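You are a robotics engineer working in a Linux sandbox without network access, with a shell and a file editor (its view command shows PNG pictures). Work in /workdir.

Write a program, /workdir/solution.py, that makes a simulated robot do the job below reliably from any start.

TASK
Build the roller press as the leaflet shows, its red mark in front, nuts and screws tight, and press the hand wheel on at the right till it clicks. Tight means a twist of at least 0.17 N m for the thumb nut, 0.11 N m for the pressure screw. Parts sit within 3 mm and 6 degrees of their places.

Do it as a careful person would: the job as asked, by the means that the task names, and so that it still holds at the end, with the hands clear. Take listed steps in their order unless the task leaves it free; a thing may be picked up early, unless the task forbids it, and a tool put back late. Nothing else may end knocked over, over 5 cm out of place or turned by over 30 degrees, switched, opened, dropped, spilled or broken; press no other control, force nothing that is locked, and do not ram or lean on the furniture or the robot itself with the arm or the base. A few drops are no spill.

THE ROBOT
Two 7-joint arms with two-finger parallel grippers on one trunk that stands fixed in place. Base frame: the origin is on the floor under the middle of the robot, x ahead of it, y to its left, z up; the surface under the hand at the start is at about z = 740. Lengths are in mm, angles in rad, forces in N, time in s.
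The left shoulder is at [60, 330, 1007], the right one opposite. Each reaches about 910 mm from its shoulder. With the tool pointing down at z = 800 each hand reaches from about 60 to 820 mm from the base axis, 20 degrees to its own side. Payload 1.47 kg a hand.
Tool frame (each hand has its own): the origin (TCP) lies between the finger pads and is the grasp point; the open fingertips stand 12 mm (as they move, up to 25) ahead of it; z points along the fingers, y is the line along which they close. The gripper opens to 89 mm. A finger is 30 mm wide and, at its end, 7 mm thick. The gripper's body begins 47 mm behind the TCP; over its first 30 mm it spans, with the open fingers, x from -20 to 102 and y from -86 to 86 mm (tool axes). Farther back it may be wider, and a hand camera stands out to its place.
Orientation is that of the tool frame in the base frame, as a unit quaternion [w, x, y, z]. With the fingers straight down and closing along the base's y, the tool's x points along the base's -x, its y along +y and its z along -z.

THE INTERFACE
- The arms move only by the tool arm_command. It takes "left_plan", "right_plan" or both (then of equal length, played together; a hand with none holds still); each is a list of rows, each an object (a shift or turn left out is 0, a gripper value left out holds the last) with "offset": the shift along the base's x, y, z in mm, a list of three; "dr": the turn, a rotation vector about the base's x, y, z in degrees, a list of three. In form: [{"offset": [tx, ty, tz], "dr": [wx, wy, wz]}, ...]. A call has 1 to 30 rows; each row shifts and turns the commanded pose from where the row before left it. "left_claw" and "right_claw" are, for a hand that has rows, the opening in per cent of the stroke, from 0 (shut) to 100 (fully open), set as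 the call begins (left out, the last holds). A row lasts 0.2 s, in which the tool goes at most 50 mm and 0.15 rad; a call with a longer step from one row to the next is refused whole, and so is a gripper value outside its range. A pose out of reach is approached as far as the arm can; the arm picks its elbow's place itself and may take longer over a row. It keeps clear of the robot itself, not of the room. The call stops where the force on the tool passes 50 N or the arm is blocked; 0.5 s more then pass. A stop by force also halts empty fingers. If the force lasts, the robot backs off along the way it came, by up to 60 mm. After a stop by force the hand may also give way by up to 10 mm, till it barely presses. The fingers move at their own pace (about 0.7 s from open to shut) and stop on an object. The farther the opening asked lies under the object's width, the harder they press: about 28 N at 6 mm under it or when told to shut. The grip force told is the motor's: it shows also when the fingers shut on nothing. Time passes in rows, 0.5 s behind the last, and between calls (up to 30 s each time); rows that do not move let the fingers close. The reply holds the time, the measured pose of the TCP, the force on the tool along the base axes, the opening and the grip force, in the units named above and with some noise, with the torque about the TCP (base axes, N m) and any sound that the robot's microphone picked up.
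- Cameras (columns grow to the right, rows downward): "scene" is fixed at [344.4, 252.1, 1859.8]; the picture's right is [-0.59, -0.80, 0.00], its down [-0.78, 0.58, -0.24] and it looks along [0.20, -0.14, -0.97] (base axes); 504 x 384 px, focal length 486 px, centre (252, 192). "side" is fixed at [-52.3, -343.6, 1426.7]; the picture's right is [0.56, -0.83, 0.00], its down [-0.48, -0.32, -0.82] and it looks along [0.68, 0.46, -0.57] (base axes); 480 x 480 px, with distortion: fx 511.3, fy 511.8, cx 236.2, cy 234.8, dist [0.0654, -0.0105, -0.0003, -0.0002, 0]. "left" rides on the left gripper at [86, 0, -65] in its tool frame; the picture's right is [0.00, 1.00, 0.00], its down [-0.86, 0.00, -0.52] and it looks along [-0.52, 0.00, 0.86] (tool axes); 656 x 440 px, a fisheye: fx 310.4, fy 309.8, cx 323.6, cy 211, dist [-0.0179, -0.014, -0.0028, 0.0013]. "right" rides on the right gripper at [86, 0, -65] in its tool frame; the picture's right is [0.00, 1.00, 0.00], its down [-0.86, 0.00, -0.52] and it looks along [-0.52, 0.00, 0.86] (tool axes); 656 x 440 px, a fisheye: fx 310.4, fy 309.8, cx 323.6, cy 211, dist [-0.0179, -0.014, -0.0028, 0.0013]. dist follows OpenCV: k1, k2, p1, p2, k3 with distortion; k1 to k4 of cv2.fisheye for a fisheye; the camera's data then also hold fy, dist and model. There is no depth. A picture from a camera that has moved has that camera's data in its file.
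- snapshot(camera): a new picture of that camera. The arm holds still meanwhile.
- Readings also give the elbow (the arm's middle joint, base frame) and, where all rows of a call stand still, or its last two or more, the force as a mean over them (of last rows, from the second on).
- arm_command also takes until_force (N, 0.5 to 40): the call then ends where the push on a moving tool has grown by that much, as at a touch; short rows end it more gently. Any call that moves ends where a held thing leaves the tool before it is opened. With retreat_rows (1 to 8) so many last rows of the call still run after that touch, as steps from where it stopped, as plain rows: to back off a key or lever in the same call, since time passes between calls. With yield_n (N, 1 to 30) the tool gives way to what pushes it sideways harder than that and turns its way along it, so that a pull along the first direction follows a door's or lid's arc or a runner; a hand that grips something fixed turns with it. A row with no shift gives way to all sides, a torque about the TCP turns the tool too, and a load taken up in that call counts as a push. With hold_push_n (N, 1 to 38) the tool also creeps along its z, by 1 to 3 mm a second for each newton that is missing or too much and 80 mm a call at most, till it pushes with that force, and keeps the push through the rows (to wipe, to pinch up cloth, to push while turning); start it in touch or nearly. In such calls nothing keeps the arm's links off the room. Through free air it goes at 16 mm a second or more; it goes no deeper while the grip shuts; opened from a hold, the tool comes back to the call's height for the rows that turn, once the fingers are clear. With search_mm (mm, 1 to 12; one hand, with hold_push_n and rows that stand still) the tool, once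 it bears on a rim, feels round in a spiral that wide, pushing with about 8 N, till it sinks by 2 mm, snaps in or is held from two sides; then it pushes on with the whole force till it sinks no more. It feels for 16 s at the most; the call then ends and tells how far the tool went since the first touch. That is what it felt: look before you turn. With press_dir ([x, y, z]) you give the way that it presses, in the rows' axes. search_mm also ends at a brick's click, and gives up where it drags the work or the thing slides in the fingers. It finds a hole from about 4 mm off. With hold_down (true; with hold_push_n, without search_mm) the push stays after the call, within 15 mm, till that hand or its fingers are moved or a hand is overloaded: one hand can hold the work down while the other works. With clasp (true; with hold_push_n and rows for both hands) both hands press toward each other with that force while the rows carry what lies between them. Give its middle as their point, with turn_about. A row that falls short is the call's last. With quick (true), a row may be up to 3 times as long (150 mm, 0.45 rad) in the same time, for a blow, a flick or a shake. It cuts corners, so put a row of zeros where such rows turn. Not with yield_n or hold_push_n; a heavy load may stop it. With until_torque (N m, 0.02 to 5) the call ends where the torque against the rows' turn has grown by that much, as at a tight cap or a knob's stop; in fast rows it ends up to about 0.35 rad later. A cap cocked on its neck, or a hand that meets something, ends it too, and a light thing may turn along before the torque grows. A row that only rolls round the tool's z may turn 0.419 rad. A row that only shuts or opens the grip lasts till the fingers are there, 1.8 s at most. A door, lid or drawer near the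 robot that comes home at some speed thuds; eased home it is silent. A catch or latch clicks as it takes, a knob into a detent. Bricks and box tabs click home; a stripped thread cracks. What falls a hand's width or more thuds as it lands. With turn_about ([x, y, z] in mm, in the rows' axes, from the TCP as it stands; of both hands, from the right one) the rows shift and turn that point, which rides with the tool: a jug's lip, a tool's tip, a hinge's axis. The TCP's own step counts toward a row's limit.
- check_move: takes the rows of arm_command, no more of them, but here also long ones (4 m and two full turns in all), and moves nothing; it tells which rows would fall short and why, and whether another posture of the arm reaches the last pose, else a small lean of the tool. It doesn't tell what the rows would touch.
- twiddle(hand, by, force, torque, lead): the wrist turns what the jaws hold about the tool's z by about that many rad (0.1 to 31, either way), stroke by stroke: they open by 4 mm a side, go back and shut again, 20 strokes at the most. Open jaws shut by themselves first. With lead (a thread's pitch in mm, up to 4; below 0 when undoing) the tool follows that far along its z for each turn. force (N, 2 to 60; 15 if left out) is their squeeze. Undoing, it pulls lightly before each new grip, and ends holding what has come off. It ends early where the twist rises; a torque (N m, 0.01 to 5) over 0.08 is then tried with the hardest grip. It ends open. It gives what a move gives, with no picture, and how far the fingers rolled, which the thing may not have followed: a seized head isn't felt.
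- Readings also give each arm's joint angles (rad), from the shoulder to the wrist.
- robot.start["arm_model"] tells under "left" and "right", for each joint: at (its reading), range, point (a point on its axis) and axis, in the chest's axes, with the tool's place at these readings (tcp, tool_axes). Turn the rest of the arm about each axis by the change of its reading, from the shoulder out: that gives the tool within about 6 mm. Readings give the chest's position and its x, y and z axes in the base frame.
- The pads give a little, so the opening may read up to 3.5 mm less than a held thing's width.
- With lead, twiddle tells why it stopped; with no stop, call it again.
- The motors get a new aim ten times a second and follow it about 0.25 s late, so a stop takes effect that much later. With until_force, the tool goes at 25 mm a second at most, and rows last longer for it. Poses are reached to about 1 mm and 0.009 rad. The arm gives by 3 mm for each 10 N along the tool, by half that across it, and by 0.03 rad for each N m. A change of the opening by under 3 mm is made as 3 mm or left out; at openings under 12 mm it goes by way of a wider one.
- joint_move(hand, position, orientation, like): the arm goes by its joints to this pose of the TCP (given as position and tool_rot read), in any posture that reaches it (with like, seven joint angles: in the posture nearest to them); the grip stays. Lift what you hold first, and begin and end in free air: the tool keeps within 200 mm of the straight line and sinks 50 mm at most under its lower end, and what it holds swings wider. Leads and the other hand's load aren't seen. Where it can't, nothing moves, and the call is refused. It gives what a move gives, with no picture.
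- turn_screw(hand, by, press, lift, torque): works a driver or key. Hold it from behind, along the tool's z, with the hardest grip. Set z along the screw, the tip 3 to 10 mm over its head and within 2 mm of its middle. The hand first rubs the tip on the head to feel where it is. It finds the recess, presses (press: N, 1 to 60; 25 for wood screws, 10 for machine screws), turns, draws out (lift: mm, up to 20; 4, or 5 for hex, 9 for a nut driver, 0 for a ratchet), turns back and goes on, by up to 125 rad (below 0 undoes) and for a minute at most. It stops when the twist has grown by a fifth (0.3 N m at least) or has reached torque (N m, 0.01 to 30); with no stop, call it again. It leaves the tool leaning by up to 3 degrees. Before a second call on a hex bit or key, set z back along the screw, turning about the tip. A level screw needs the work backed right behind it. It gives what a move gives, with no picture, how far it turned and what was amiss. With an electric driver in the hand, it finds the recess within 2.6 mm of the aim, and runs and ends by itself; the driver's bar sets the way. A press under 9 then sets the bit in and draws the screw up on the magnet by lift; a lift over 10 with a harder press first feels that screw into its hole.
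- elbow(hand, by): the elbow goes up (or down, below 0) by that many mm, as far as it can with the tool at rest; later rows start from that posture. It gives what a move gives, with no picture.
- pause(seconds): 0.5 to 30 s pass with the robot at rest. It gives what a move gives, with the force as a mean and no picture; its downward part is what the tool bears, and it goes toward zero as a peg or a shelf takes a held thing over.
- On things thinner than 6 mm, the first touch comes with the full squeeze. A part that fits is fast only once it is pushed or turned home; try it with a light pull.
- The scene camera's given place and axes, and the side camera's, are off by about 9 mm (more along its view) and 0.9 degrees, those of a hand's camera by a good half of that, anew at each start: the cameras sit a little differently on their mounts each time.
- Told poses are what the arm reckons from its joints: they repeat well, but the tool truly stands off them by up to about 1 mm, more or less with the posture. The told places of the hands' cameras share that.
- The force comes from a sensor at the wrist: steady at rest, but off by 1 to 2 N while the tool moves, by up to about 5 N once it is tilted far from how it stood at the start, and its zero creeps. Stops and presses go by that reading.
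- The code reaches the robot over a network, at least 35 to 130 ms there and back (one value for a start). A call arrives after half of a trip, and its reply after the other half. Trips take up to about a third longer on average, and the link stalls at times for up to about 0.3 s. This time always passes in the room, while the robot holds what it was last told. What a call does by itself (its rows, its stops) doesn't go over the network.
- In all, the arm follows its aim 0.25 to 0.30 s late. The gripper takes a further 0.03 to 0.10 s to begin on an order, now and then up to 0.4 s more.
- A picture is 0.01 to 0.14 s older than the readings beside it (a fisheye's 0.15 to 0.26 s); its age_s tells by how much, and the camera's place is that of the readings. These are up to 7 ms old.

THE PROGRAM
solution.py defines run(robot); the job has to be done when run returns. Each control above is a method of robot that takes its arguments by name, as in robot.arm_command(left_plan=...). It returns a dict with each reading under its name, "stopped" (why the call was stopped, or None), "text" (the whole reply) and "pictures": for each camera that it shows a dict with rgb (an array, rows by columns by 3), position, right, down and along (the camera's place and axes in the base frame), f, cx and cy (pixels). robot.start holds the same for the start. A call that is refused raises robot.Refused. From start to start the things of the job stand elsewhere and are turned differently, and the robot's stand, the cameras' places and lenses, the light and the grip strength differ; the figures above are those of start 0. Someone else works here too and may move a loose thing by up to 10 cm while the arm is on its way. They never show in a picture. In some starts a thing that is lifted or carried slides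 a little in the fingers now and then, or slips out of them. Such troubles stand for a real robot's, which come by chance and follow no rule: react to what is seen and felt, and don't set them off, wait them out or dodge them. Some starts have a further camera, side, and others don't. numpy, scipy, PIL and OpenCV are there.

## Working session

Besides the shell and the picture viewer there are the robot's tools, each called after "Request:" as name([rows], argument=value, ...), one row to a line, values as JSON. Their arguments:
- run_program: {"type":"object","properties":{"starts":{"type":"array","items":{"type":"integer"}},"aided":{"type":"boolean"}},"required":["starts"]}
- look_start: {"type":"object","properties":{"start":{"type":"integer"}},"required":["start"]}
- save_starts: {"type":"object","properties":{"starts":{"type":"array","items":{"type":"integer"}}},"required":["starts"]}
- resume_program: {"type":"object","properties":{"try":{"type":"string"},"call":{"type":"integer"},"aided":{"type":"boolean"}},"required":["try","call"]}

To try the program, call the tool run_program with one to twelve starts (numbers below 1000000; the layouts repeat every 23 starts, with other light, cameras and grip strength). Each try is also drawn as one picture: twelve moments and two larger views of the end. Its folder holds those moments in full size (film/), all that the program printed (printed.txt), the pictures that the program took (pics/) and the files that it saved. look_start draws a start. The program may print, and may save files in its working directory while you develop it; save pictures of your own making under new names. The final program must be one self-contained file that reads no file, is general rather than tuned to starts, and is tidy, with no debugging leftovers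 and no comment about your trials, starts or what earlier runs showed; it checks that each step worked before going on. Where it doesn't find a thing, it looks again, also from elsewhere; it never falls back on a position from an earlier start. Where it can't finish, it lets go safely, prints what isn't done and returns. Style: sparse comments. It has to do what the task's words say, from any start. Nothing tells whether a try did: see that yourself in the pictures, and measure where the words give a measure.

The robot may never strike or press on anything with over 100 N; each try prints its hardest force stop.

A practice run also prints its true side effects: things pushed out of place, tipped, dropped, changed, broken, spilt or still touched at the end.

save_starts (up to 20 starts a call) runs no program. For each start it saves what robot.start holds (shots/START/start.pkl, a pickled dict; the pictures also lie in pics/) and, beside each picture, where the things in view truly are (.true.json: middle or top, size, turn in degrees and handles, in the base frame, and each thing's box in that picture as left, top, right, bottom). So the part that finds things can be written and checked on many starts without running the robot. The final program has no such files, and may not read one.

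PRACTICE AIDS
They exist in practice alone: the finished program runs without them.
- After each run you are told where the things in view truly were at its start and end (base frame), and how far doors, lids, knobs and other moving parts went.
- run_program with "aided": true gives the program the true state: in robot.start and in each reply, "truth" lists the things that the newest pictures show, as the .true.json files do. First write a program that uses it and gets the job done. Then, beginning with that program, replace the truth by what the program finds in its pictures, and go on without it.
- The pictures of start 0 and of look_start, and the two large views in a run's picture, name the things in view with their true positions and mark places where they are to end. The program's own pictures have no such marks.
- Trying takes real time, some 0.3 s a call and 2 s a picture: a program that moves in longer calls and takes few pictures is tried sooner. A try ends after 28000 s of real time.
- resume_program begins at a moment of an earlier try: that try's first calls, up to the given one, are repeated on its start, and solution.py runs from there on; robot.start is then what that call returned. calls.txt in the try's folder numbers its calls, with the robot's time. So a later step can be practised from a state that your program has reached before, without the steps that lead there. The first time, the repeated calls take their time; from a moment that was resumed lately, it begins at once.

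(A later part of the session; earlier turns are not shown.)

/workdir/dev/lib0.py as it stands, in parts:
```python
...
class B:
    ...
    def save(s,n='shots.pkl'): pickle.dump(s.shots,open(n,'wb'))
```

```bash
cd /workdir; cat runs/007_start15/printed.txt | cut -c1-900
```

```text
go left [550 300 950] err [ 0.6 -0.4  0.4] [ 0.   -0.11  0.  ] t 2.7 []
['stopped', 'text', 'time_s', 'left_position', 'left_tool_rot', 'left_contact_force', 'left_moment', 'left_width', 'left_finger_force', 'left_joint angles', 'left_elbow', 'right_position', 'right_tool_rot', 'right_contact_force', 'right_moment', 'right_width', 'right_finger_force', 'right_joint angles', 'right_elbow', "left joints allow a turn about the tool's z of", 'chest position', 'chest axes', 'pictures']
pause 3.8 [549.8, 299.9, 949.8] [0.0, -0.001, 1.0, 0.0] [-0.4, 0.0, 0.1] [-0.229, 0.089, 0.3, 1.99, -0.03, 1.065, -3.056]
pause 4.9 [549.8, 299.9, 949.8] [0.0, -0.001, 1.0, 0.0] [-0.3, 0.0, 0.0] [-0.229, 0.091, 0.3, 1.99, -0.03, 1.065, -3.056]
pause 6.0 [549.8, 299.9, 949.8] [0.0, -0.001, 1.0, 0.0] [-0.3, -0.1, 0.1] [-0.229, 0.091, 0.3, 1.99, -0.03, 1.065, -3.056]
snap ['stopped', 'text', 'taken', 'pictures'] None [ 463.2  299.9 1015.2] [ 0.5164  0.0003 -0.8564] [-0.0031  1.     -0.0015]
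snap  None [ 463.2  299.9 1015.2] [ 0.5164  0.0003 -0.8564] [-0.0031  1.     -0.0015]
snap  None [ 463.2  299.9 1015.2] [ 0.5164  0.0003 -0.8564] [-0.0031  1.     -0.0015]
zero 7.1 [549.8, 299.9, 949.8] [0.0, -0.001, 1.0, 0.0] [-0.3, 0.0, 0.1] [-0.229, 0.091, 0.3, 1.99, -0.03, 1.065, -3.056]
zero 7.9 [549.8, 299.9, 949.8] [0.0, -0.001, 1.0, 0.0] [-0.3, 0.0, 0.1] [-0.229, 0.091, 0.3, 1.99, -0.03, 1.065, -3.056]
zero 8.7 [549.8, 299.9, 949.8] [0.0, -0.001, 1.0, 0.0] [-0.3, 0.0, 0.1] [-0.229, 0.091, 0.3, 1.99, -0.03, 1.065, -3.056]
zero 9.5 [549.8, 299.9, 949.8] [0.0, -0.001, 1.0, 0.0] [-0.4, 0.0, 0.0] [-0.229, 0.091, 0.3, 1.99, -0.03, 1.065, -3.056]
x+1 10.3 [551.0, 300.5, 949.8] [0.0, -0.001, 1.0, 0.0] [-0.2, -0.1, 0.3] [-0.23, 0.093, 0.298, 1.986, -0.031, 1.066, -3.056]
x+1 11.2 [552.1, 300.0, 949.5] [0.0, -0.001, 1.0, 0.0] [-0.6, -0.4, -0.3] [-0.229, 0.098, 0.3, 1.981, -0.033, 1.068, -3.054]
x+1 12.0 [553.2, 300.4, 949.6] [0.0, -0.001, 1.0, 0.0] [-0.6, -0.3, 0.2] [-0.229, 0.101, 0.298, 1.977, -0.033, 1.068, -3.054]
x+1 12.8 [554.6, 299.9, 949.7] [0.0, -0.001, 1.0, 0.0] [-0.5, 0.0, 0.3] [-0.227, 0.105, 0.3, 1.97, -0.035, 1.07, -3.053]
x+1 13.6 [554.6, 300.0, 949.7] [0.0, -0.001, 1.0, 0.0] [-0.6, -0.1, 0.3] [-0.229, 0.105, 0.3, 1.972, -0.035, 1.068, -3.053]
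x+1 14.4 [555.7, 300.5, 949.8] [0.0, -0.001, 1.0, 0.0] [-0.7, 0.1, 0.0] [-0.229, 0.11, 0.298, 1.967, -0.037, 1.07, -3.054]
y+.3 15.3 [555.7, 300.5, 949.7] [0.0, -0.001, 1.0, 0.0] [-0.7, 0.1, 0.0] [-0.229, 0.11, 0.298, 1.967, -0.037, 1.07, -3.053]
y+.3 16.1 [555.7, 300.5, 949.7] [0.0, -0.001, 1.0, 0.0] [-0.7, 0.0, 0.0] [-0.229, 0.11, 0.298, 1.967, -0.037, 1.07, -3.054]
y+.3 16.9 [555.7, 300.5, 949.7] [0.0, -0.001, 1.0, 0.0] [-0.7, 0.0, 0.0] [-0.229, 0.11, 0.298, 1.967, -0.037, 1.07, -3.053]
y+.3 17.7 [556.4, 302.0, 949.8] [0.0, -0.001, 1.0, 0.0] [-0.5, 0.0, -0.1] [-0.23, 0.11, 0.297, 1.965, -0.037, 1.07, -3.056]
y+.3 18.5 [556.4, 301.8, 949.8] [0.0, -0.001, 1.0, 0.0] [-0.6, 0.0, 0.0] [-0.229, 0.11, 0.298, 1.965, -0.037, 1.07, -3.056]
y+.3 19.4 [556.4, 301.8, 949.8] [0.0, -0.001, 1.0, 0.0] [-0.5, -0.1, 0.0] [-0.229, 0.11, 0.298, 1.965, -0.037, 1.07, -3.056]
+50 20.5 [606.1, 351.6, 899.5] [-0.001, -0.001, 1.0, -0.001] [-0.4, 0.3, -0.1] [-0.447, 0.351, 0.456, 1.827, -0.178, 1.005, -3.058]
pause 21.6 [606.1, 351.7, 899.7] [0.0, -0.001, 1.0, 0.0] [-0.3, 0.3, 0.0] [-0.445, 0.349, 0.456, 1.829, -0.178, 1.004, -3.058]
snap None [519.7 351.7 965. ] [ 0.5166  0.0004 -0.8562] [-0.0029  1.     -0.0012]
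-50 22.7 [555.8, 302.1, 948.5] [0.0, -0.002, 1.0, 0.001] [-0.7, 0.3, -0.5] [-0.438, 0.12, 0.515, 1.969, -0.068, 1.066, -3.032]
+50 24.5 [605.7, 351.1, 900.3] [0.0, -0.001, 1.0, 0.0] [-0.5, 0.0, -0.2] [-0.445, 0.347, 0.456, 1.831, -0.178, 1.004, -3.056]
pause 25.6 [605.7, 351.2, 900.2] [0.0, -0.001, 1.0, 0.0] [-0.5, -0.1, -0.3] [-0.445, 0.347, 0.456, 1.831, -0.178, 1.004, -3.056]
snap None [519.1 350.9 965.7] [ 0.5164  0.0005 -0.8563] [-0.0028  1.     -0.0011]
-50 27.5 [556.4, 302.9, 949.1] [0.0, -0.001, 1.0, 0.0] [-0.4, 0.0, 0.1] [-0.438, 0.122, 0.515, 1.965, -0.068, 1.07, -3.033]
+50 29.3 [606.4, 351.5, 900.2] [0.0, -0.001, 1.0, 0.0] [-0.6, 0.1, -0.2] [-0.445, 0.349, 0.456, 1.827, -0.18, 1.005, -3.058]
pause 30.3 [606.4, 351.5, 900.2] [0.0, -0.001, 1.0, 0.0] [-0.5, 0.1, -0.1] [-0.445, 0.349, 0.456, 1.827, -0.178, 1.005, -3.058]
snap None [519.9 351.5 965.5] [ 0.5166  0.0001 -0.8563] [-0.0027  1.     -0.0014]
-50 31.4 [555.6, 301.5, 949.0] [0.0, -0.002, 1.0, 0.001] [-0.5, -0.2, -0.7] [-0.436, 0.119, 0.515, 1.969, -0.068, 1.07, -3.03]
+50 32.7 [605.8, 351.8, 900.0] [-0.001, -0.001, 1.0, -0.001] [-0.3, -0.1, -0.4] [-0.447, 0.349, 0.456, 1.827, -0.178, 1.007, -3.058]
pause 33.8 [606.1, 351.3, 900.9] [0.0, -0.001, 1.0, 0.0] [-0.5, 0.0, -0.1] [-0.445, 0.347, 0.456, 1.829, -0.178, 1.005, -3.058]
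snap None [519.4 351.5 966. ] [ 0.5166  0.0002 -0.8563] [-0.0027  1.     -0.0014]
-50 35.7 [556.8, 302.5, 949.5] [0.001, -0.001, 1.0, 0.0] [-0.5, -0.5, -0.4] [-0.438, 0.122, 0.515, 1.963, -0.068, 1.07, -3.033]
{'stopped': None, 'text': 'left hand would fall short: row 1 (row 1: joint 7 at its end (1 is at the shoulder); short by 200.0 mm and 0.0 rad; no clear posture reaches the last pose from here)', 'left hand would fall short': 'row 1 (row 1: joint 7 at its end (1 is at the shoulder); short by 200.0 mm and 0.0 rad; no clear posture reaches the last pose from here)', 'pictures': {}}
{'stopped': None, 'text': 'every row is in reach', 'every row is in reach': '', 'pictures': {}}
100 36.7 88.7 0.1
80 38.0 70.7 0.1
60 39.1 52.7 0.0
50 40.2 45.0 0.1
40 41.5 36.0 0.1
30 42.6 26.7 0.1
20 43.7 18.0 0.2
10 44.8 8.1 0.0
0 46.0 0.0 22.6
100 47.5 88.7 0.0
```

```bash
cd /workdir; python3 -c "
import pickle,numpy as np
from scipy.spatial.transform import Rotation as Rot
np.set_printoptions(precision=4,suppress=True,linewidth=150)
for h in ('left','right'):
  A=[];B=[]
  for s in range(26):
    d=pickle.load(open(f'shots/{s}/start.pkl','rb'))
    q=d[h+'_tool_rot'];R=Rot.from_quat(q[1:]+q[:1]).as_matrix();p=np.array(d[h+'_position']);c=d['pictures'][h]
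    A.append(np.r_[R.T@(c['position']-p),R.T@c['along'],R.T@c['right']])
    m=d['arm_model'][h];T=np.array(m['tool_axes']).T;C=np.array(d['chest axes']).T
    B.append(np.r_[(C@T).T@(c['position']-(C@m['tcp']+d['chest position'])),(C@T).T@c['along']])
  print(h,np.mean(A,0),np.std(A,0));print(np.mean(B,0),np.std(B,0))
"
python3 -c "
import pickle,numpy as np,cv2
from PIL import Image
S=pickle.load(open('/workdir/runs/007_start15/shots.pkl','rb'))
ims=[cv2.resize((255*(S[i]['rgb'][200:,100:556]/255)**.6).astype('u1'),None,fx=2,fy=2,interpolation=cv2.INTER_CUBIC) for i in (0,3,6,8)]
Image.fromarray(np.vstack([np.hstack(ims[:2]),np.hstack(ims[2:])])).save('/workdir/a.png')
"
```

```text
left [ 86.3705   0.0728 -65.4519  -0.517   -0.0003   0.856    0.       1.       0.0004] [0.3248 0.2149 0.4826 0.0008 0.0009 0.0005 0.0011 0.     0.0009]
[ 86.3952   0.0051 -65.4759  -0.517   -0.0003   0.856 ] [0.3187 0.2371 0.4358 0.0008 0.0007 0.0005]
right [ 86.5944  -0.0079 -64.2682  -0.517   -0.0003   0.856   -0.0001   1.       0.0003] [0.7362 0.7227 0.1966 0.001  0.001  0.0006 0.0013 0.     0.0009]
[ 86.5815  -0.0262 -64.2701  -0.517   -0.0003   0.856 ] [0.6753 0.6831 0.16   0.0008 0.0008 0.0005]
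```

View /workdir/a.png

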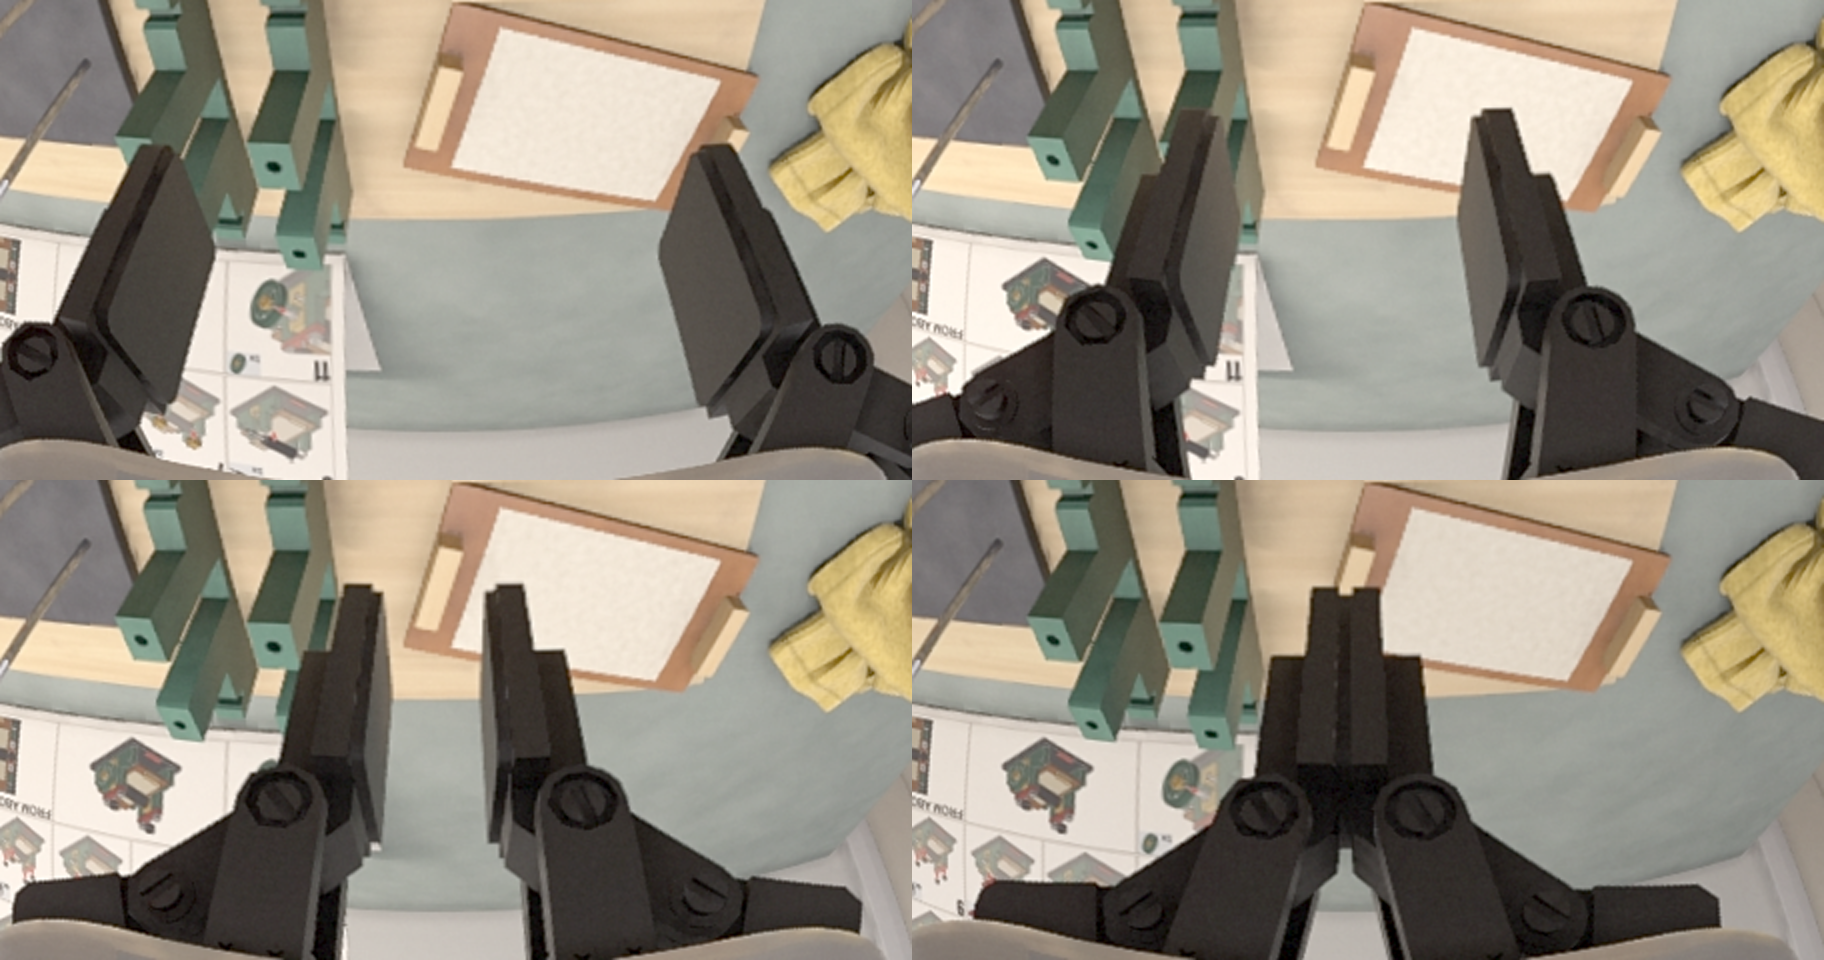

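```bash
cd /workdir; cat > dev/p1_geometry.py <<'E'
"""Builds the roller press: finds each part by fitting its model to the hand cameras' pictures, then sets it in by feel."""
import itertools

import cv2
import numpy as np
from scipy import ndimage
from scipy.spatial.transform import Rotation

# ---------------------------------------------------------------- frames

X, Y, Z = np.eye(3)


def unit(v):
    v = np.asarray(v, float)
    return v / (np.linalg.norm(v, axis=-1, keepdims=True) + 1e-12)


def shift(x=0.0, y=0.0, z=0.0):
    T = np.eye(4)
    T[:3, 3] = x, y, z
    return T


def turn(axis, degrees):
    T = np.eye(4)
    T[:3, :3] = Rotation.from_rotvec(unit(axis) * np.radians(degrees)).as_matrix()
    return T


def pose(position, R):
    T = np.eye(4)
    T[:3, :3], T[:3, 3] = R[:3, :3], position
    return T


def inv(T):
    return pose(-T[:3, :3].T @ T[:3, 3], T[:3, :3].T)


def apply(T, P):
    return np.asarray(P, float) @ T[:3, :3].T + T[:3, 3]


def moved(T, by):
    return shift(*by) @ T


def rotvec(A, B):
    """The turn from B to A about the base axes, in rad."""
    return Rotation.from_matrix(A[:3, :3] @ B[:3, :3].T).as_rotvec()


def stepped(T, step):
    return pose(T[:3, 3] + step[:3], Rotation.from_rotvec(step[3:]).as_matrix() @ T[:3, :3])


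def angle(a, b):
    return float(np.degrees(np.arccos(np.clip(unit(a) @ unit(b), -1, 1))))


def yaw_of(T):
    return float(np.degrees(np.arctan2(T[1, 0], T[0, 0])))


def wrap(degrees, period=360):
    return (degrees + period / 2) % period - period / 2


def dist(a, b):
    return float(np.linalg.norm(np.asarray(a) - np.asarray(b)))


def flat(x, y, z, yaw):
    return shift(x, y, z) @ turn(Z, yaw)


# ---------------------------------------------------------------- shapes

def line_points(a, b, step):
    n = max(1, int(round(dist(a, b) / step)))
    return a + np.outer((np.arange(n) + 0.5) / n, b - a), np.tile(unit(b - a), (n, 1))


def ring_points(centre, axis, radius, step):
    a = np.linspace(0, 2 * np.pi, max(12, int(2 * np.pi * radius / step)), endpoint=False)
    e1, e2 = np.eye(3)[(axis + 1) % 3], np.eye(3)[(axis + 2) % 3]
    return (np.asarray(centre, float) + radius * (np.outer(np.cos(a), e1) + np.outer(np.sin(a), e2)),
            np.outer(-np.sin(a), e1) + np.outer(np.cos(a), e2))


class Prism:
    """A convex outline, given in the two other axes in their order, drawn out along one axis."""

    def __init__(self, outline, axis, lo, hi):
        others = [i for i in range(3) if i != axis]
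        self.ends = np.zeros((2, len(outline), 3))
        self.ends[:, :, others] = outline
        self.ends[0, :, axis], self.ends[1, :, axis] = min(lo, hi), max(lo, hi)
        A, e = self.ends[0], np.eye(3)[axis]
        n = unit(np.cross(np.roll(A, -1, 0) - A, e))
        n *= np.sign(np.sum(n * (A - A.mean(0)), 1))[:, None]
        self.n = np.vstack([n, e, -e])
        self.d = np.r_[np.sum(n * A, 1), max(lo, hi), -min(lo, hi)]

    def edges(self, step):
        A, B = self.ends
        pairs = [*zip(A, np.roll(A, -1, 0)), *zip(B, np.roll(B, -1, 0)), *zip(A, B)]
        return [line_points(a, b, step) for a, b in pairs]


def box(x, y, z):
    return Prism([(x[0], y[0]), (x[1], y[0]), (x[1], y[1]), (x[0], y[1])], 2, *z)


class Cylinder(Prism):
    def __init__(self, radius, axis, lo, hi, at=(0, 0)):
        a = np.arange(16) * np.pi / 8
        super().__init__(np.c_[np.cos(a), np.sin(a)] * radius + at, axis, lo, hi)
        self.radius, self.axis, self.centres = radius, axis, self.ends.mean(1)

    def edges(self, step):
        return [ring_points(c, self.axis, self.radius, step) for c in self.centres]

    def limbs(self, eye, step):
        P, tangent = line_points(*self.centres, step)
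        w = eye - P[0]
        w[self.axis] = 0
        c = self.radius / max(np.linalg.norm(w), 1e-6)
        if c > 0.5:
            return []
        side = np.cross(tangent[0], unit(w)) * np.sqrt(1 - c * c)
        return [(P + self.radius * (c * unit(w) + s * side), tangent) for s in (-1, 1)]


class Shape:
    """A union of convex solids with its edges; marks are further edges drawn on its faces."""

    def __init__(self, solids, marks=(), step=2.0):
        self.solids, self.step = solids, step
        self.n, self.d = np.vstack([s.n for s in solids]), np.concatenate([s.d for s in solids])
        self.first = np.cumsum([0] + [len(s.d) for s in solids[:-1]])
        corners = np.vstack([s.ends.reshape(-1, 3) for s in solids])
        self.lo, self.hi = corners.min(0), corners.max(0)
        self.centre, self.radius = (self.lo + self.hi) / 2, dist(self.lo, self.hi) / 2
        P, tangent = map(np.vstack, zip(*[e for s in solids for e in s.edges(step)]))
        e1 = unit(np.cross(tangent, [0.53, 0.31, 0.79]))
        e2 = np.cross(tangent, e1)
        filled = np.mean([self.depth(P + 0.6 * (np.cos(a) * e1 + np.sin(a) * e2)) < 0
                          for a in np.arange(48) * np.pi / 24 + 0.01], 0)
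        keep = (abs(filled - 0.5) > 0.04) & (filled < 0.9)
        self.points = np.vstack([P[keep], *[m[0] for m in marks]])
        self.tangents = np.vstack([tangent[keep], *[m[1] for m in marks]])

    def depth(self, P):
        """About the distance of points from the surface, below 0 inside."""
        return np.maximum.reduceat(P @ self.n.T - self.d, self.first, 1).min(1)

    def entry(self, eye, rays):
        """Where along eye + t * ray the shape is first met; inf if it is not."""
        den = rays @ self.n.T
        den[abs(den) < 1e-9] = 1e-9
        t = (self.d - self.n @ eye) / den
        enter = np.maximum.reduceat(np.where(den < 0, t, -np.inf), self.first, 1)
        leave = np.minimum.reduceat(np.where(den > 0, t, np.inf), self.first, 1)
        return np.where((enter < leave) & (leave > 0), enter, np.inf).min(1)

    def hides(self, eye, P):
        rays = P - eye
        length = np.linalg.norm(rays, axis=1)
        rays = rays / length[:, None]
        close = np.linalg.norm(np.cross(self.centre - eye, rays), axis=1) < self.radius
        hidden = np.zeros(len(P), bool)
        if close.any():
            hidden[close] = self.entry(eye, rays[close]) < length[close] - 0.8
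        return hidden

    def outline(self, eye):
        """Edge points and their directions as seen from eye."""
        limbs = [e for s in self.solids if isinstance(s, Cylinder) for e in s.limbs(eye, self.step)]
        P, tangent = map(np.vstack, zip((self.points, self.tangents), *limbs))
        seen = ~self.hides(eye, P)
        return P[seen], tangent[seen]


def rectangle(x, y, z, step=2.0):
    c = np.array([(x[0], y[0], z), (x[1], y[0], z), (x[1], y[1], z), (x[0], y[1], z)], float)
    return [line_points(a, b, step) for a, b in zip(c, np.roll(c, -1, 0))]


E
cat > dev/shapes.py <<'E'
from p1_geometry import *
D0=dict(
 base=dict(t=12,su=29,sv=63.5,sr=3,m0=-91,m1=-77,mw=25,top=126),
 cheek=dict(w=14.5,po=42,fl=18,sh=42,nu=70,nw=4,nd=34,cw=3,ch=6,nc=2,nh=2,hr=3.5,hu=29,t=9,L=84,top=92),
 bearing=dict(b=14,fi=9.5,uw=5.5,ud=11,cw=3,ch=5,L=18,W=13.5,top=24),
 runner=dict(r=8,L=52,ar=3.5,E=72),
 roller=dict(r=16,L=52,ar=5,E=77),
 drive=dict(r=16,L=52,ar=5,E=77,E2=104,cr=7.5,c0=84,c1=87),
 bed=dict(t=8,pt=10,pu=66,pv=45,h0=80,hv=25,top=22,L=92,W=52.5),
 bridge=dict(hu=29,hr=3.5,cr=3,L=42,W=9,top=10),
 nut=dict(r=11,top=14,hr=3),
 screw=dict(r=13,h=14,L=40,sr=3),
 socket=dict(r=8,h=10,hr=3.5),
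 wheel=dict(R=38,ri=30,t=6.5,hr=11,hl=11,br=5),
)
def mk(name,d):
    globals().update(d)
    g=type('g',(),d)
    if name=='base':
        return Shape([box((-95,95),(-85,85),(0,g.t))]+[Cylinder(g.sr,2,g.t,g.top,(a*g.su,b*g.sv)) for a in(-1,1) for b in(-1,1)],rectangle((g.m0,g.m1),(-g.mw,g.mw),g.t),3)
    if name=='cheek':
        S=[box((-g.L,g.L),(-g.t,g.t),(0,g.fl))]
        for s in(-1,1):
            for o in ([(g.w,0),(g.po,0),(g.po,g.top),(g.w+g.cw,g.top),(g.w,g.top-g.ch)],
                      [(g.w,0),(g.L,0),(g.L,g.nd),(g.w,g.nd)],
                      [(g.w,0),(g.nu-g.nw,0),(g.nu-g.nw,g.sh-g.nh),(g.nu-g.nw-g.nc,g.sh),(g.w,g.sh)],
                      [(g.L,0),(g.nu+g.nw,0),(g.nu+g.nw,g.sh-g.nh),(g.nu+g.nw+g.nc,g.sh),(g.L,g.sh)]):
                S.append(Prism(np.array(o)*[s,1],1,-g.t,g.t))
        return Shape(S,[ring_points((s*g.hu,0,g.top),2,g.hr,1) for s in(-1,1)])
    if name=='bearing':
        S=[box((-g.b,g.b),(-g.W,g.W),(0,g.ud))]
        for s in(-1,1):
            S.append(Prism(np.array([(g.uw,0),(g.b,0),(g.b,g.top),(g.uw+g.cw,g.top),(g.uw,g.top-g.ch)])*[s,1],1,-g.W,g.W))
            S+=[box((s*g.b,s*g.L),(k*g.fi,k*g.W),(0,g.top)) for k in(-1,1)]
        return Shape(S,step=1.3)
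    if name in('runner','roller'):
        return Shape([Cylinder(g.r,1,-g.L,g.L),Cylinder(g.ar,1,-g.E,g.E)])
    if name=='drive':
        return Shape([Cylinder(g.r,1,-g.L,g.L),Cylinder(g.ar,1,-g.E2,g.E),Cylinder(g.cr,1,-g.c1,-g.c0)])
    if name=='bed':
        return Shape([box((-g.L,g.L),(-g.W,g.W),(0,g.t)),box((-g.pu,g.pu),(-g.pv,g.pv),(0,g.pt))]+[box((s*g.h0,s*g.L),(-g.hv,g.hv),(0,g.top)) for s in(-1,1)],step=3)
    if name=='bridge':
        return Shape([box((-g.L,g.L),(-g.W,g.W),(0,g.top))],[ring_points((s*g.hu,0,g.top),2,g.hr if s else g.cr,1) for s in(-1,0,1)])
    if name=='nut':
        return Shape([Cylinder(g.r,2,0,g.top)],[ring_points((0,0,g.top),2,g.hr,1)],1.3)
    if name=='screw':
        return Shape([Cylinder(g.r,2,g.L,g.L+g.h),Cylinder(g.sr,2,0,g.L)],step=1.5)
    if name=='socket':
        return Shape([Cylinder(g.r,2,0,g.h)],[ring_points((0,0,g.h),2,g.hr,1)],1.3)
    if name=='wheel':
        return Shape([Cylinder(g.R,1,-g.t,g.t),Cylinder(g.hr,1,-g.hl,g.hl)],[ring_points((0,s*y,0),1,r,1.5) for s in(-1,1) for y,r in((g.t,g.ri),(g.hl,g.br))])
E
cat > dev/p3_vision.py <<'E'
# ---------------------------------------------------------------- pictures and model fitting

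MOUNT = pose([86.4, 0, -64.9], np.array([[0, 1, 0], unit([-0.856, 0, -0.517]), unit([-0.517, 0, 0.856])]).T)


class View:
    """One picture with its camera. For a hand's camera, told is where its nominal mount stood."""

    def __init__(self, picture, mount=MOUNT, gripper=None):
        self.data, self.rgb, self.gripper, self.mount = picture, picture["rgb"], gripper, mount
        u, _, vt = np.linalg.svd(np.array([picture["right"], picture["down"], picture["along"]]).T)
        self.tool = pose(picture["position"], u @ vt) @ inv(MOUNT)
        self.fisheye = picture.get("model") == "fisheye"
        self.smooth = cv2.GaussianBlur(self.rgb.astype(np.float32), (0, 0), 0.7)

    @property
    def camera(self):
        return self.tool @ self.mount

    @property
    def eye(self):
        return self.camera[:3, 3]

    def pixels(self, Q):
        p = self.data
        x, y, z = Q[..., 0], Q[..., 1], Q[..., 2]
        if self.fisheye:
            k, r = p["dist"], np.hypot(x, y) + 1e-9
            t = np.arctan2(r, z)
            t2 = t * t
            s = t * (1 + t2 * (k[0] + t2 * (k[1] + t2 * (k[2] + t2 * k[3])))) / r
        else:
            s = 1 / z
        return np.stack([p["cx"] + p["f"] * x * s, p["cy"] + p.get("fy", p["f"]) * y * s], -1)

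    def project(self, P):
        return self.pixels(apply(inv(self.camera), P))

    def rays(self, uv):
        p = self.data
        x, y = (uv[..., 0] - p["cx"]) / p["f"], (uv[..., 1] - p["cy"]) / p.get("fy", p["f"])
        if self.fisheye:
            k, r = p["dist"], np.hypot(x, y) + 1e-9
            t = r
            for _ in range(8):
                t2 = t * t
                t = r / (1 + t2 * (k[0] + t2 * (k[1] + t2 * (k[2] + t2 * k[3]))))
            d = np.stack([x / r * np.sin(t), y / r * np.sin(t), np.cos(t)], -1)
        else:
            d = unit(np.stack([x, y, np.ones_like(x)], -1))
        return d @ self.camera[:3, :3].T

    def inside(self, uv, margin=4):
        h, w = self.rgb.shape[:2]
        ok = (uv[..., 0] > margin) & (uv[..., 0] < w - 1 - margin) & (uv[..., 1] > margin) & (uv[..., 1] < h - 1 - margin)
        if self.fisheye:
            ok &= np.hypot(uv[..., 0] - self.data["cx"], uv[..., 1] - self.data["cy"]) < 318 - margin
        return ok

    def sample(self, uv, image=None):
        image = self.smooth if image is None else image
        grid = np.asarray(uv, np.float32).reshape(-1, 2)
        n = len(grid)
        grid = np.vstack([grid, np.zeros((-n % 1024 + 1024, 2), np.float32)]).reshape(-1, 1024, 2)
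        values = cv2.remap(image, grid, None, cv2.INTER_LINEAR, borderMode=cv2.BORDER_REPLICATE)
        return values.reshape(-1, *image.shape[2:])[:n].reshape(*uv.shape[:-1], *image.shape[2:])

    def clear(self, P, others=()):
        """Which points lie in the picture with neither the fingers nor other parts before them."""
        seen = self.inside(self.project(P))
        blockers = [(p.shape, p.pose) for p in others] + ([(self.gripper, self.tool)] if self.gripper else [])
        for shape, T in blockers:
            if seen.any():
                back = inv(T)
                seen[seen] = ~shape.hides(apply(back, self.eye), apply(back, P[seen]))
        return seen

    def outline(self, shape, T, others=()):
        """The visible edge points of a shape: in its own frame, in pixels, and their normals in the picture."""
        local, tangent = shape.outline(apply(inv(T), self.eye))
        seen = self.clear(apply(T, local), others)
        local, tangent = local[seen], tangent[seen]
        uv = self.project(apply(T, local))
        d = self.project(apply(T, local + 0.1 * tangent)) - uv
        length = np.linalg.norm(d, axis=1)
        keep = length > 0.3 * np.median(length) if len(d) else np.zeros(0, bool)
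        return local[keep], uv[keep], unit(d[keep])[:, ::-1] * [1, -1]

    def edges_near(self, uv, normal, reach):
        """For each point, how far along its normal the most telling edge lies, and that edge's weight."""
        s = np.arange(-reach - 1.5, reach + 1.6, 0.5)
        along = normal[:, ::-1] * [1, -1]
        line = uv[:, None] + s[:, None] * normal[:, None]
        left, middle, right = (self.sample(line + k * along[:, None]) for k in (-1, 0, 1))
        profile = (left + middle + right) / 3
        across = np.linalg.norm(profile[:, 2:] - profile[:, :-2], axis=2)
        lengthwise = np.linalg.norm(right - left, axis=2)[:, 1:-1] / 2
        strength = across / (np.linalg.norm(profile[:, 1:-1], axis=2) * 0.02 + 1.6)
        a, b, c = across[:, :-2], across[:, 1:-1], across[:, 2:]
        weight = np.clip(strength[:, 1:-1] - 0.7, 0, None)
        weight = weight / (weight + 1.5) * ((b >= a) & (b > c) & (b > 1.6 * lengthwise[:, 1:-1]))
        offset = s[2:-2] + 0.25 * np.clip((a - c) / np.minimum(a - 2 * b + c, -1e-6), -1, 1)
        best = np.argmax(weight * np.exp(-0.5 * (offset / (0.6 * reach)) ** 2), 1)
        rows = np.arange(len(uv))
        return offset[rows, best], weight[rows, best]


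class Match:
    """A shape's edge points paired with the edges found near them in one view."""

    def __init__(self, view, shape, T, others, reach):
        self.view = view
        self.local, uv, self.normal = view.outline(shape, T, others)
        self.offset, self.weight = view.edges_near(uv, self.normal, reach) if len(uv) else (np.zeros(0), np.zeros(0))
        self.target = uv + self.offset[:, None] * self.normal

    def rows(self, T, scale):
        """Weighted misses in pixels, and their rates for a step of the shape and for one of the camera."""
        camera = self.view.camera
        P = apply(T, self.local)
        Q = apply(inv(camera), P)
        uv = self.view.pixels(Q)
        miss = np.sum((self.target - uv) * self.normal, 1)
        g = np.stack([np.sum((self.view.pixels(Q + 0.01 * e) - uv) * self.normal, 1) for e in np.eye(3)], 1) * 100
        g = g @ camera[:3, :3].T
        w = np.sqrt(self.weight) * np.clip(1 - (miss / scale) ** 2, 0, None)
        g = g * w[:, None]
        return miss * w, np.c_[g, np.cross(P - T[:3, 3], g)], -np.c_[g, np.cross(P - camera[:3, 3], g)]

    def agreeing(self):
        return float(np.sum(np.minimum(1, 2.5 * self.weight) * np.exp(-0.5 * (self.offset / 0.9) ** 2)))


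def both(R):
    return np.kron(np.eye(2), R[:3, :3])


def prior_rows(T, T0, spread, axes):
    W = np.diag(1 / np.r_[spread[:3], np.radians(spread[3:])]) @ both(axes).T
    return W @ np.r_[T0[:3, 3] - T[:3, 3], rotvec(T0, T)], W


def fit(views, shape, start, spread, others=(), reaches=(6, 4, 3, 2, 2), axes=None, expected=None):
    """Fits a shape's pose to edges. spread: how far (mm, degrees, about axes) it may lie from the expected pose.
    Gives the pose, the share of its visible edges that were found, and their number."""
    T, expected = start, start if expected is None else expected
    axes = expected if axes is None else axes
    for reach in reaches:
        matches = [m for m in (Match(v, shape, T, others, reach) for v in views) if len(m.local)]
        if not matches:
            return start, 0.0, 0
        for scale in (2.0, 1.2, 0.9):
            rows = [m.rows(T, scale * reach)[:2] for m in matches] + [prior_rows(T, expected, np.array(spread, float), axes)]
            r, J = np.concatenate([r[0] for r in rows]), np.vstack([r[1] for r in rows])
            T = stepped(T, np.linalg.solve(J.T @ J, J.T @ r))
    matches = [Match(v, shape, T, others, 2) for v in views]
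    count = sum(len(m.local) for m in matches)
    return T, sum(m.agreeing() for m in matches) / max(count, 1), count


E
cat > dev/meas.py <<'E'
import sys;sys.path.insert(0,'/workdir/dev')
from shapes import *
exec(open('/workdir/dev/p3_vision.py').read())
import pickle,json,os
from PIL import Image
np.set_printoptions(precision=2,suppress=True,linewidth=170)
def grip(w):
    q=np.linspace(0,.87,200);half=44.4+35.465*(np.cos(q)-1)-42.039*np.sin(q);adv=35.465*np.sin(q)+42.039*(np.cos(q)-1)
    tip=12+np.interp(-w/2,-half,adv);h=w/2
    S=[box((-20,45),(-90,90),(-120,-52))]
    for s in(-1,1):
        S+=[box((-17,17),(s*(h-1),s*(h+9)),(tip-45,tip+1)),box((-17,17),(s*h,s*(h+15)),(tip-45,tip-17)),box((-20,20),(s*(h-3),s*90),(-70,tip-41))]
    return Shape(S,step=10)
class P:
    def __init__(s,name,pose,spread): s.name=name;s.pose=pose;s.p0=pose;s.spread=np.array(spread,float)
    @property
    def shape(s): return SH[s.name]
def draw(v,parts,z=3,crop=None):
    im=cv2.resize(v.rgb,None,fx=z,fy=z,interpolation=cv2.INTER_CUBIC)
    im=(255*(im/255)**.7).astype('u1')
    for p in parts:
        _,uv,_=v.outline(p.shape,p.pose,[o for o in parts if o is not p])
        for u in uv: cv2.circle(im,tuple(int(16*((c+.5)*z-.5)) for c in u),12,(255,0,255),-1,cv2.LINE_AA,4)
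    if crop is not None:
        c=(v.project(np.array(crop[0],float))*z).astype(int);w,h=crop[1:]
        im=cv2.getRectSubPix(im,(w,h),(float(c[0]),float(c[1])))
    return im[::-1,::-1]
def bundle(views,parts,mounts,reaches,vs=(.5,.06),dims=None,verbose=True):
    keys=[(n,k) for n in (dims or {}) for k in dims[n]]
    np_,nv=len(parts),len(views);N=6*(np_+nv+2)+len(keys)
    for reach in reaches:
        M=[(i,j,Match(v,p.shape,p.pose,[o for o in parts if o is not p],reach)) for i,p in enumerate(parts) for j,v in enumerate(views) if v.inside(v.project(apply(p.pose,p.shape.centre)),-60) and dist(v.eye,p.pose[:3,3])<330]
        M=[m for m in M if len(m[2].local)>5]
        dJ={}
        for kk,(n,k) in enumerate(keys):
            s2=mk(n,dict(D[n],**{k:D[n][k]+.02}))
            for mi,(i,j,m) in enumerate(M):
                if parts[i].name!=n: continue
                eye=apply(inv(parts[i].pose),views[j].eye)
                def allp(s): return np.vstack([s.points]+[e[0] for c in s.solids if isinstance(c,Cylinder) for e in c.limbs(eye,s.step)])
                from scipy.spatial import cKDTree
                B=allp(s2);d,ix=cKDTree(B).query(m.local)
                dJ[mi,kk]=np.where(d[:,None]<.05,(B[ix]-m.local)/.02,0)@parts[i].pose[:3,:3].T
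        for scale in((2,1.2,.9) if not keys else (1.,)):
            H=np.zeros((N,N));g=np.zeros(N)
            def add(ix,J,r):
                H[np.ix_(ix,ix)]+=J.T@J;g[ix]+=J.T@r
            for mi,(i,j,m) in enumerate(M):
                r,Jp,Jc=m.rows(parts[i].pose,scale*reach);v=views[j];h=v.h
                ix=np.r_[6*i:6*i+6,6*(np_+j):6*(np_+j)+6,6*(np_+nv+h):6*(np_+nv+h)+6]
                Jt=Jc.copy();Jt[:,3:]+=np.cross(v.eye-v.tool[:3,3],Jc[:,:3])
                J=np.c_[Jp,Jt,Jc@both(v.tool)]
                for kk in range(len(keys)):
                    if (mi,kk) in dJ: ix=np.r_[ix,6*(np_+nv+2)+kk];J=np.c_[J,np.sum(Jp[:,:3]*dJ[mi,kk],1)]
                add(ix,J*.5,r*.5)
            for i,p in enumerate(parts):
                r,W=prior_rows(p.pose,p.p0,p.spread,np.eye(4) if p.name not in('bed',) else p.p0);add(np.arange(6*i,6*i+6),W,r)
            for j,v in enumerate(views):
                r,W=prior_rows(v.tool,v.t0,np.array([vs[0]]*3+[vs[1]]*3),np.eye(4));add(np.arange(6)+6*(np_+j),W,r)
            for h in(0,1):
                r,W=prior_rows(mounts[h],MOUNT,np.array([4,4,4,.6,.6,.6]),np.eye(4));add(np.arange(6)+6*(np_+nv+h),W,r)
            for kk in range(len(keys)): H[N-1-kk,N-1-kk]+=1
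            x=np.linalg.solve(H,g)
            for i,p in enumerate(parts): p.pose=stepped(p.pose,x[6*i:6*i+6])
            for h in(0,1): mounts[h]=stepped(mounts[h],x[6*(np_+nv+h):][:6])
            for j,v in enumerate(views): v.tool=stepped(v.tool,x[6*(np_+j):][:6]);v.mount=mounts[v.h]
        for kk,(n,k) in enumerate(keys): D[n][k]=round(D[n][k]+float(x[6*(np_+nv+2)+kk]),3)
        for n in (dims or {}): SH[n]=mk(n,D[n])
        if verbose: print(reach,'agree',round(sum(m[2].agreeing() for m in M)/sum(len(m[2].local) for m in M),3),[np.r_[m[:3,3]-MOUNT[:3,3],np.degrees(rotvec(m,MOUNT))] for m in mounts])
D=json.load(open('/workdir/dev/dims.json')) if os.path.exists('/workdir/dev/dims.json') else D0
SH={n:mk(n,d) for n,d in D.items()}
E
cat > dev/m1.py <<'E'
from meas import *
S=pickle.load(open('/workdir/runs/006_start15/shots.pkl','rb'))
G=grip(88.7)
views=[View(s,MOUNT,G) for s in S]
for v,s in zip(views,S): v.h=int(s['cam']=='right');v.t0=v.tool
sp=[2,2,.3,.1,.1,1];rs=[2,2,.5,.2,.01,1]
flip=shift(0,0,24)@turn(X,180)
parts=[P('base',flat(623,38,746,1),sp),P('cheek',flat(676,174,746,1),sp),P('cheek',flat(675,236,746,1),sp),
 P('bearing',flat(492,161,746,148),sp),P('bearing',flat(563,285,746,113),sp),P('bearing',flat(506,312,746,1)@flip,sp),P('bearing',flat(505,380,746,1)@flip,sp),
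 P('roller',flat(689,-166,762,1),rs),P('drive',flat(754,-165.5,762,1),rs),P('runner',flat(630,-167,754,1),rs),P('runner',flat(580,-168,754,1),rs),
 P('bridge',flat(624,-302,752,1),sp),P('bridge',flat(625,-357,752,1),sp),P('nut',flat(510,-89,746,0),sp),P('nut',flat(511,-142,746,0),sp),P('nut',flat(512,-195,746,0),[5,5]+sp[2:]),P('nut',flat(513,-248,746,0),[5,5]+sp[2:])]
mounts=[MOUNT,MOUNT]
bundle(views,parts,mounts,(14,12,10,8,6,4,3,3,2,2))
for v in views[::3]: print(v.h,v.tool[:3,3]-v.t0[:3,3],np.degrees(rotvec(v.tool,v.t0)))
for p in parts: print(p.name,p.pose[:3,3],yaw_of(p.pose))
pickle.dump((views,parts,mounts),open('/workdir/dev/m1.pkl','wb'))
Image.fromarray(np.vstack([np.hstack([draw(views[i],parts,3,(c,900,600)) for i,c in r]) for r in (((4,(675,236,790)),(10,(492,161,758))),((13,(600,250,770)),(35,(600,-200,755))))])).save('/workdir/a.png')
E
cd dev; time python3 m1.py
```

```text
14 agree 0.157 [array([-1.36,  2.09,  2.03, -0.2 , -0.25,  0.16]), array([ 5.32,  0.87, -3.99,  0.35, -0.13,  0.22])]
12 agree 0.453 [array([-1.98,  2.76,  2.43, -0.2 , -0.16,  0.22]), array([ 7.09,  1.27, -5.17,  0.57, -0.14,  0.27])]
10 agree 0.647 [array([-2.01,  2.77,  2.56, -0.23, -0.17,  0.23]), array([ 7.48,  1.31, -5.55,  0.6 , -0.14,  0.3 ])]
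8 agree 0.712 [array([-1.94,  2.78,  2.52, -0.24, -0.18,  0.23]), array([ 7.45,  1.3 , -5.43,  0.57, -0.15,  0.3 ])]
6 agree 0.734 [array([-1.92,  2.77,  2.52, -0.25, -0.19,  0.25]), array([ 7.35,  1.23, -5.35,  0.55, -0.15,  0.29])]
4 agree 0.751 [array([-1.85,  2.77,  2.59, -0.25, -0.21,  0.26]), array([ 7.24,  1.19, -5.26,  0.54, -0.12,  0.29])]
3 agree 0.762 [array([-1.83,  2.77,  2.64, -0.25, -0.22,  0.27]), array([ 7.22,  1.19, -5.19,  0.55, -0.11,  0.29])]
3 agree 0.765 [array([-1.83,  2.77,  2.64, -0.25, -0.22,  0.27]), array([ 7.22,  1.17, -5.18,  0.55, -0.11,  0.29])]
2 agree 0.767 [array([-1.84,  2.73,  2.67, -0.25, -0.22,  0.26]), array([ 7.23,  1.18, -5.13,  0.55, -0.12,  0.27])]
2 agree 0.767 [array([-1.84,  2.73,  2.66, -0.25, -0.22,  0.26]), array([ 7.25,  1.17, -5.12,  0.55, -0.13,  0.27])]
0 [-0.01  0.39  0.65] [ 0.04 -0.03 -0.04]
0 [0.01 0.46 0.45] [0.05 0.   0.01]
0 [ 0.15  0.26 -0.42] [ 0.02 -0.03 -0.01]
0 [-0.02  0.28 -0.2 ] [-0.   -0.    0.07]
0 [-0.24  0.44 -0.08] [-0.02 -0.01  0.01]
0 [ 0.68  0.19 -0.03] [-0.   -0.03 -0.06]
1 [ 0.44 -0.39 -0.13] [-0.01 -0.03  0.01]
1 [ 0.55 -0.15 -0.01] [-0.   -0.03  0.01]
1 [ 0.26 -0.39 -0.02] [-0.01 -0.01  0.01]
1 [0.09 0.04 0.13] [ 0.01 -0.    0.  ]
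1 [ 0.08  0.28 -0.91] [-0.06  0.    0.01]
1 [-0.32 -0.27 -0.12] [-0.   -0.   -0.05]
1 [-0.54 -0.07  0.43] [ 0.01 -0.03  0.01]
base [622.36  37.17 747.32] 0.8934007708750044
cheek [675.26 173.63 745.77] 0.9544270520072143
cheek [674.22 235.73 745.76] 0.9565611991816648
bearing [491.06 161.52 745.98] 148.1069899592253
bearing [562.21 284.95 746.02] 112.58589109181061
bearing [505.56 312.05 769.88] 0.9116013729076512
bearing [504.39 380.22 769.96] 0.9932424959679934
roller [ 687.92 -162.2   761.74] 0.9743459702263478
drive [ 752.85 -161.    761.47] 0.981059843523849
runner [ 629.   -168.27  753.88] 0.9537082711758932
runner [ 579.07 -169.07  753.86] 0.9665360175524084
bridge [ 623.19 -302.9   752.01] 0.9879941774305022
bridge [ 624.11 -357.86  752.05] 0.978359989264104
nut [509.45 -89.93 746.  ] 0.0007845747216974414
nut [ 510.35 -142.85  746.01] 0.000830453730344915
nut [ 511.29 -195.85  746.05] 0.0015215930479131178
nut [ 512.2  -248.8   746.09] 0.0017199005664578976
real	0m23.900s
user	0m22.202s
sys	0m1.157s
```

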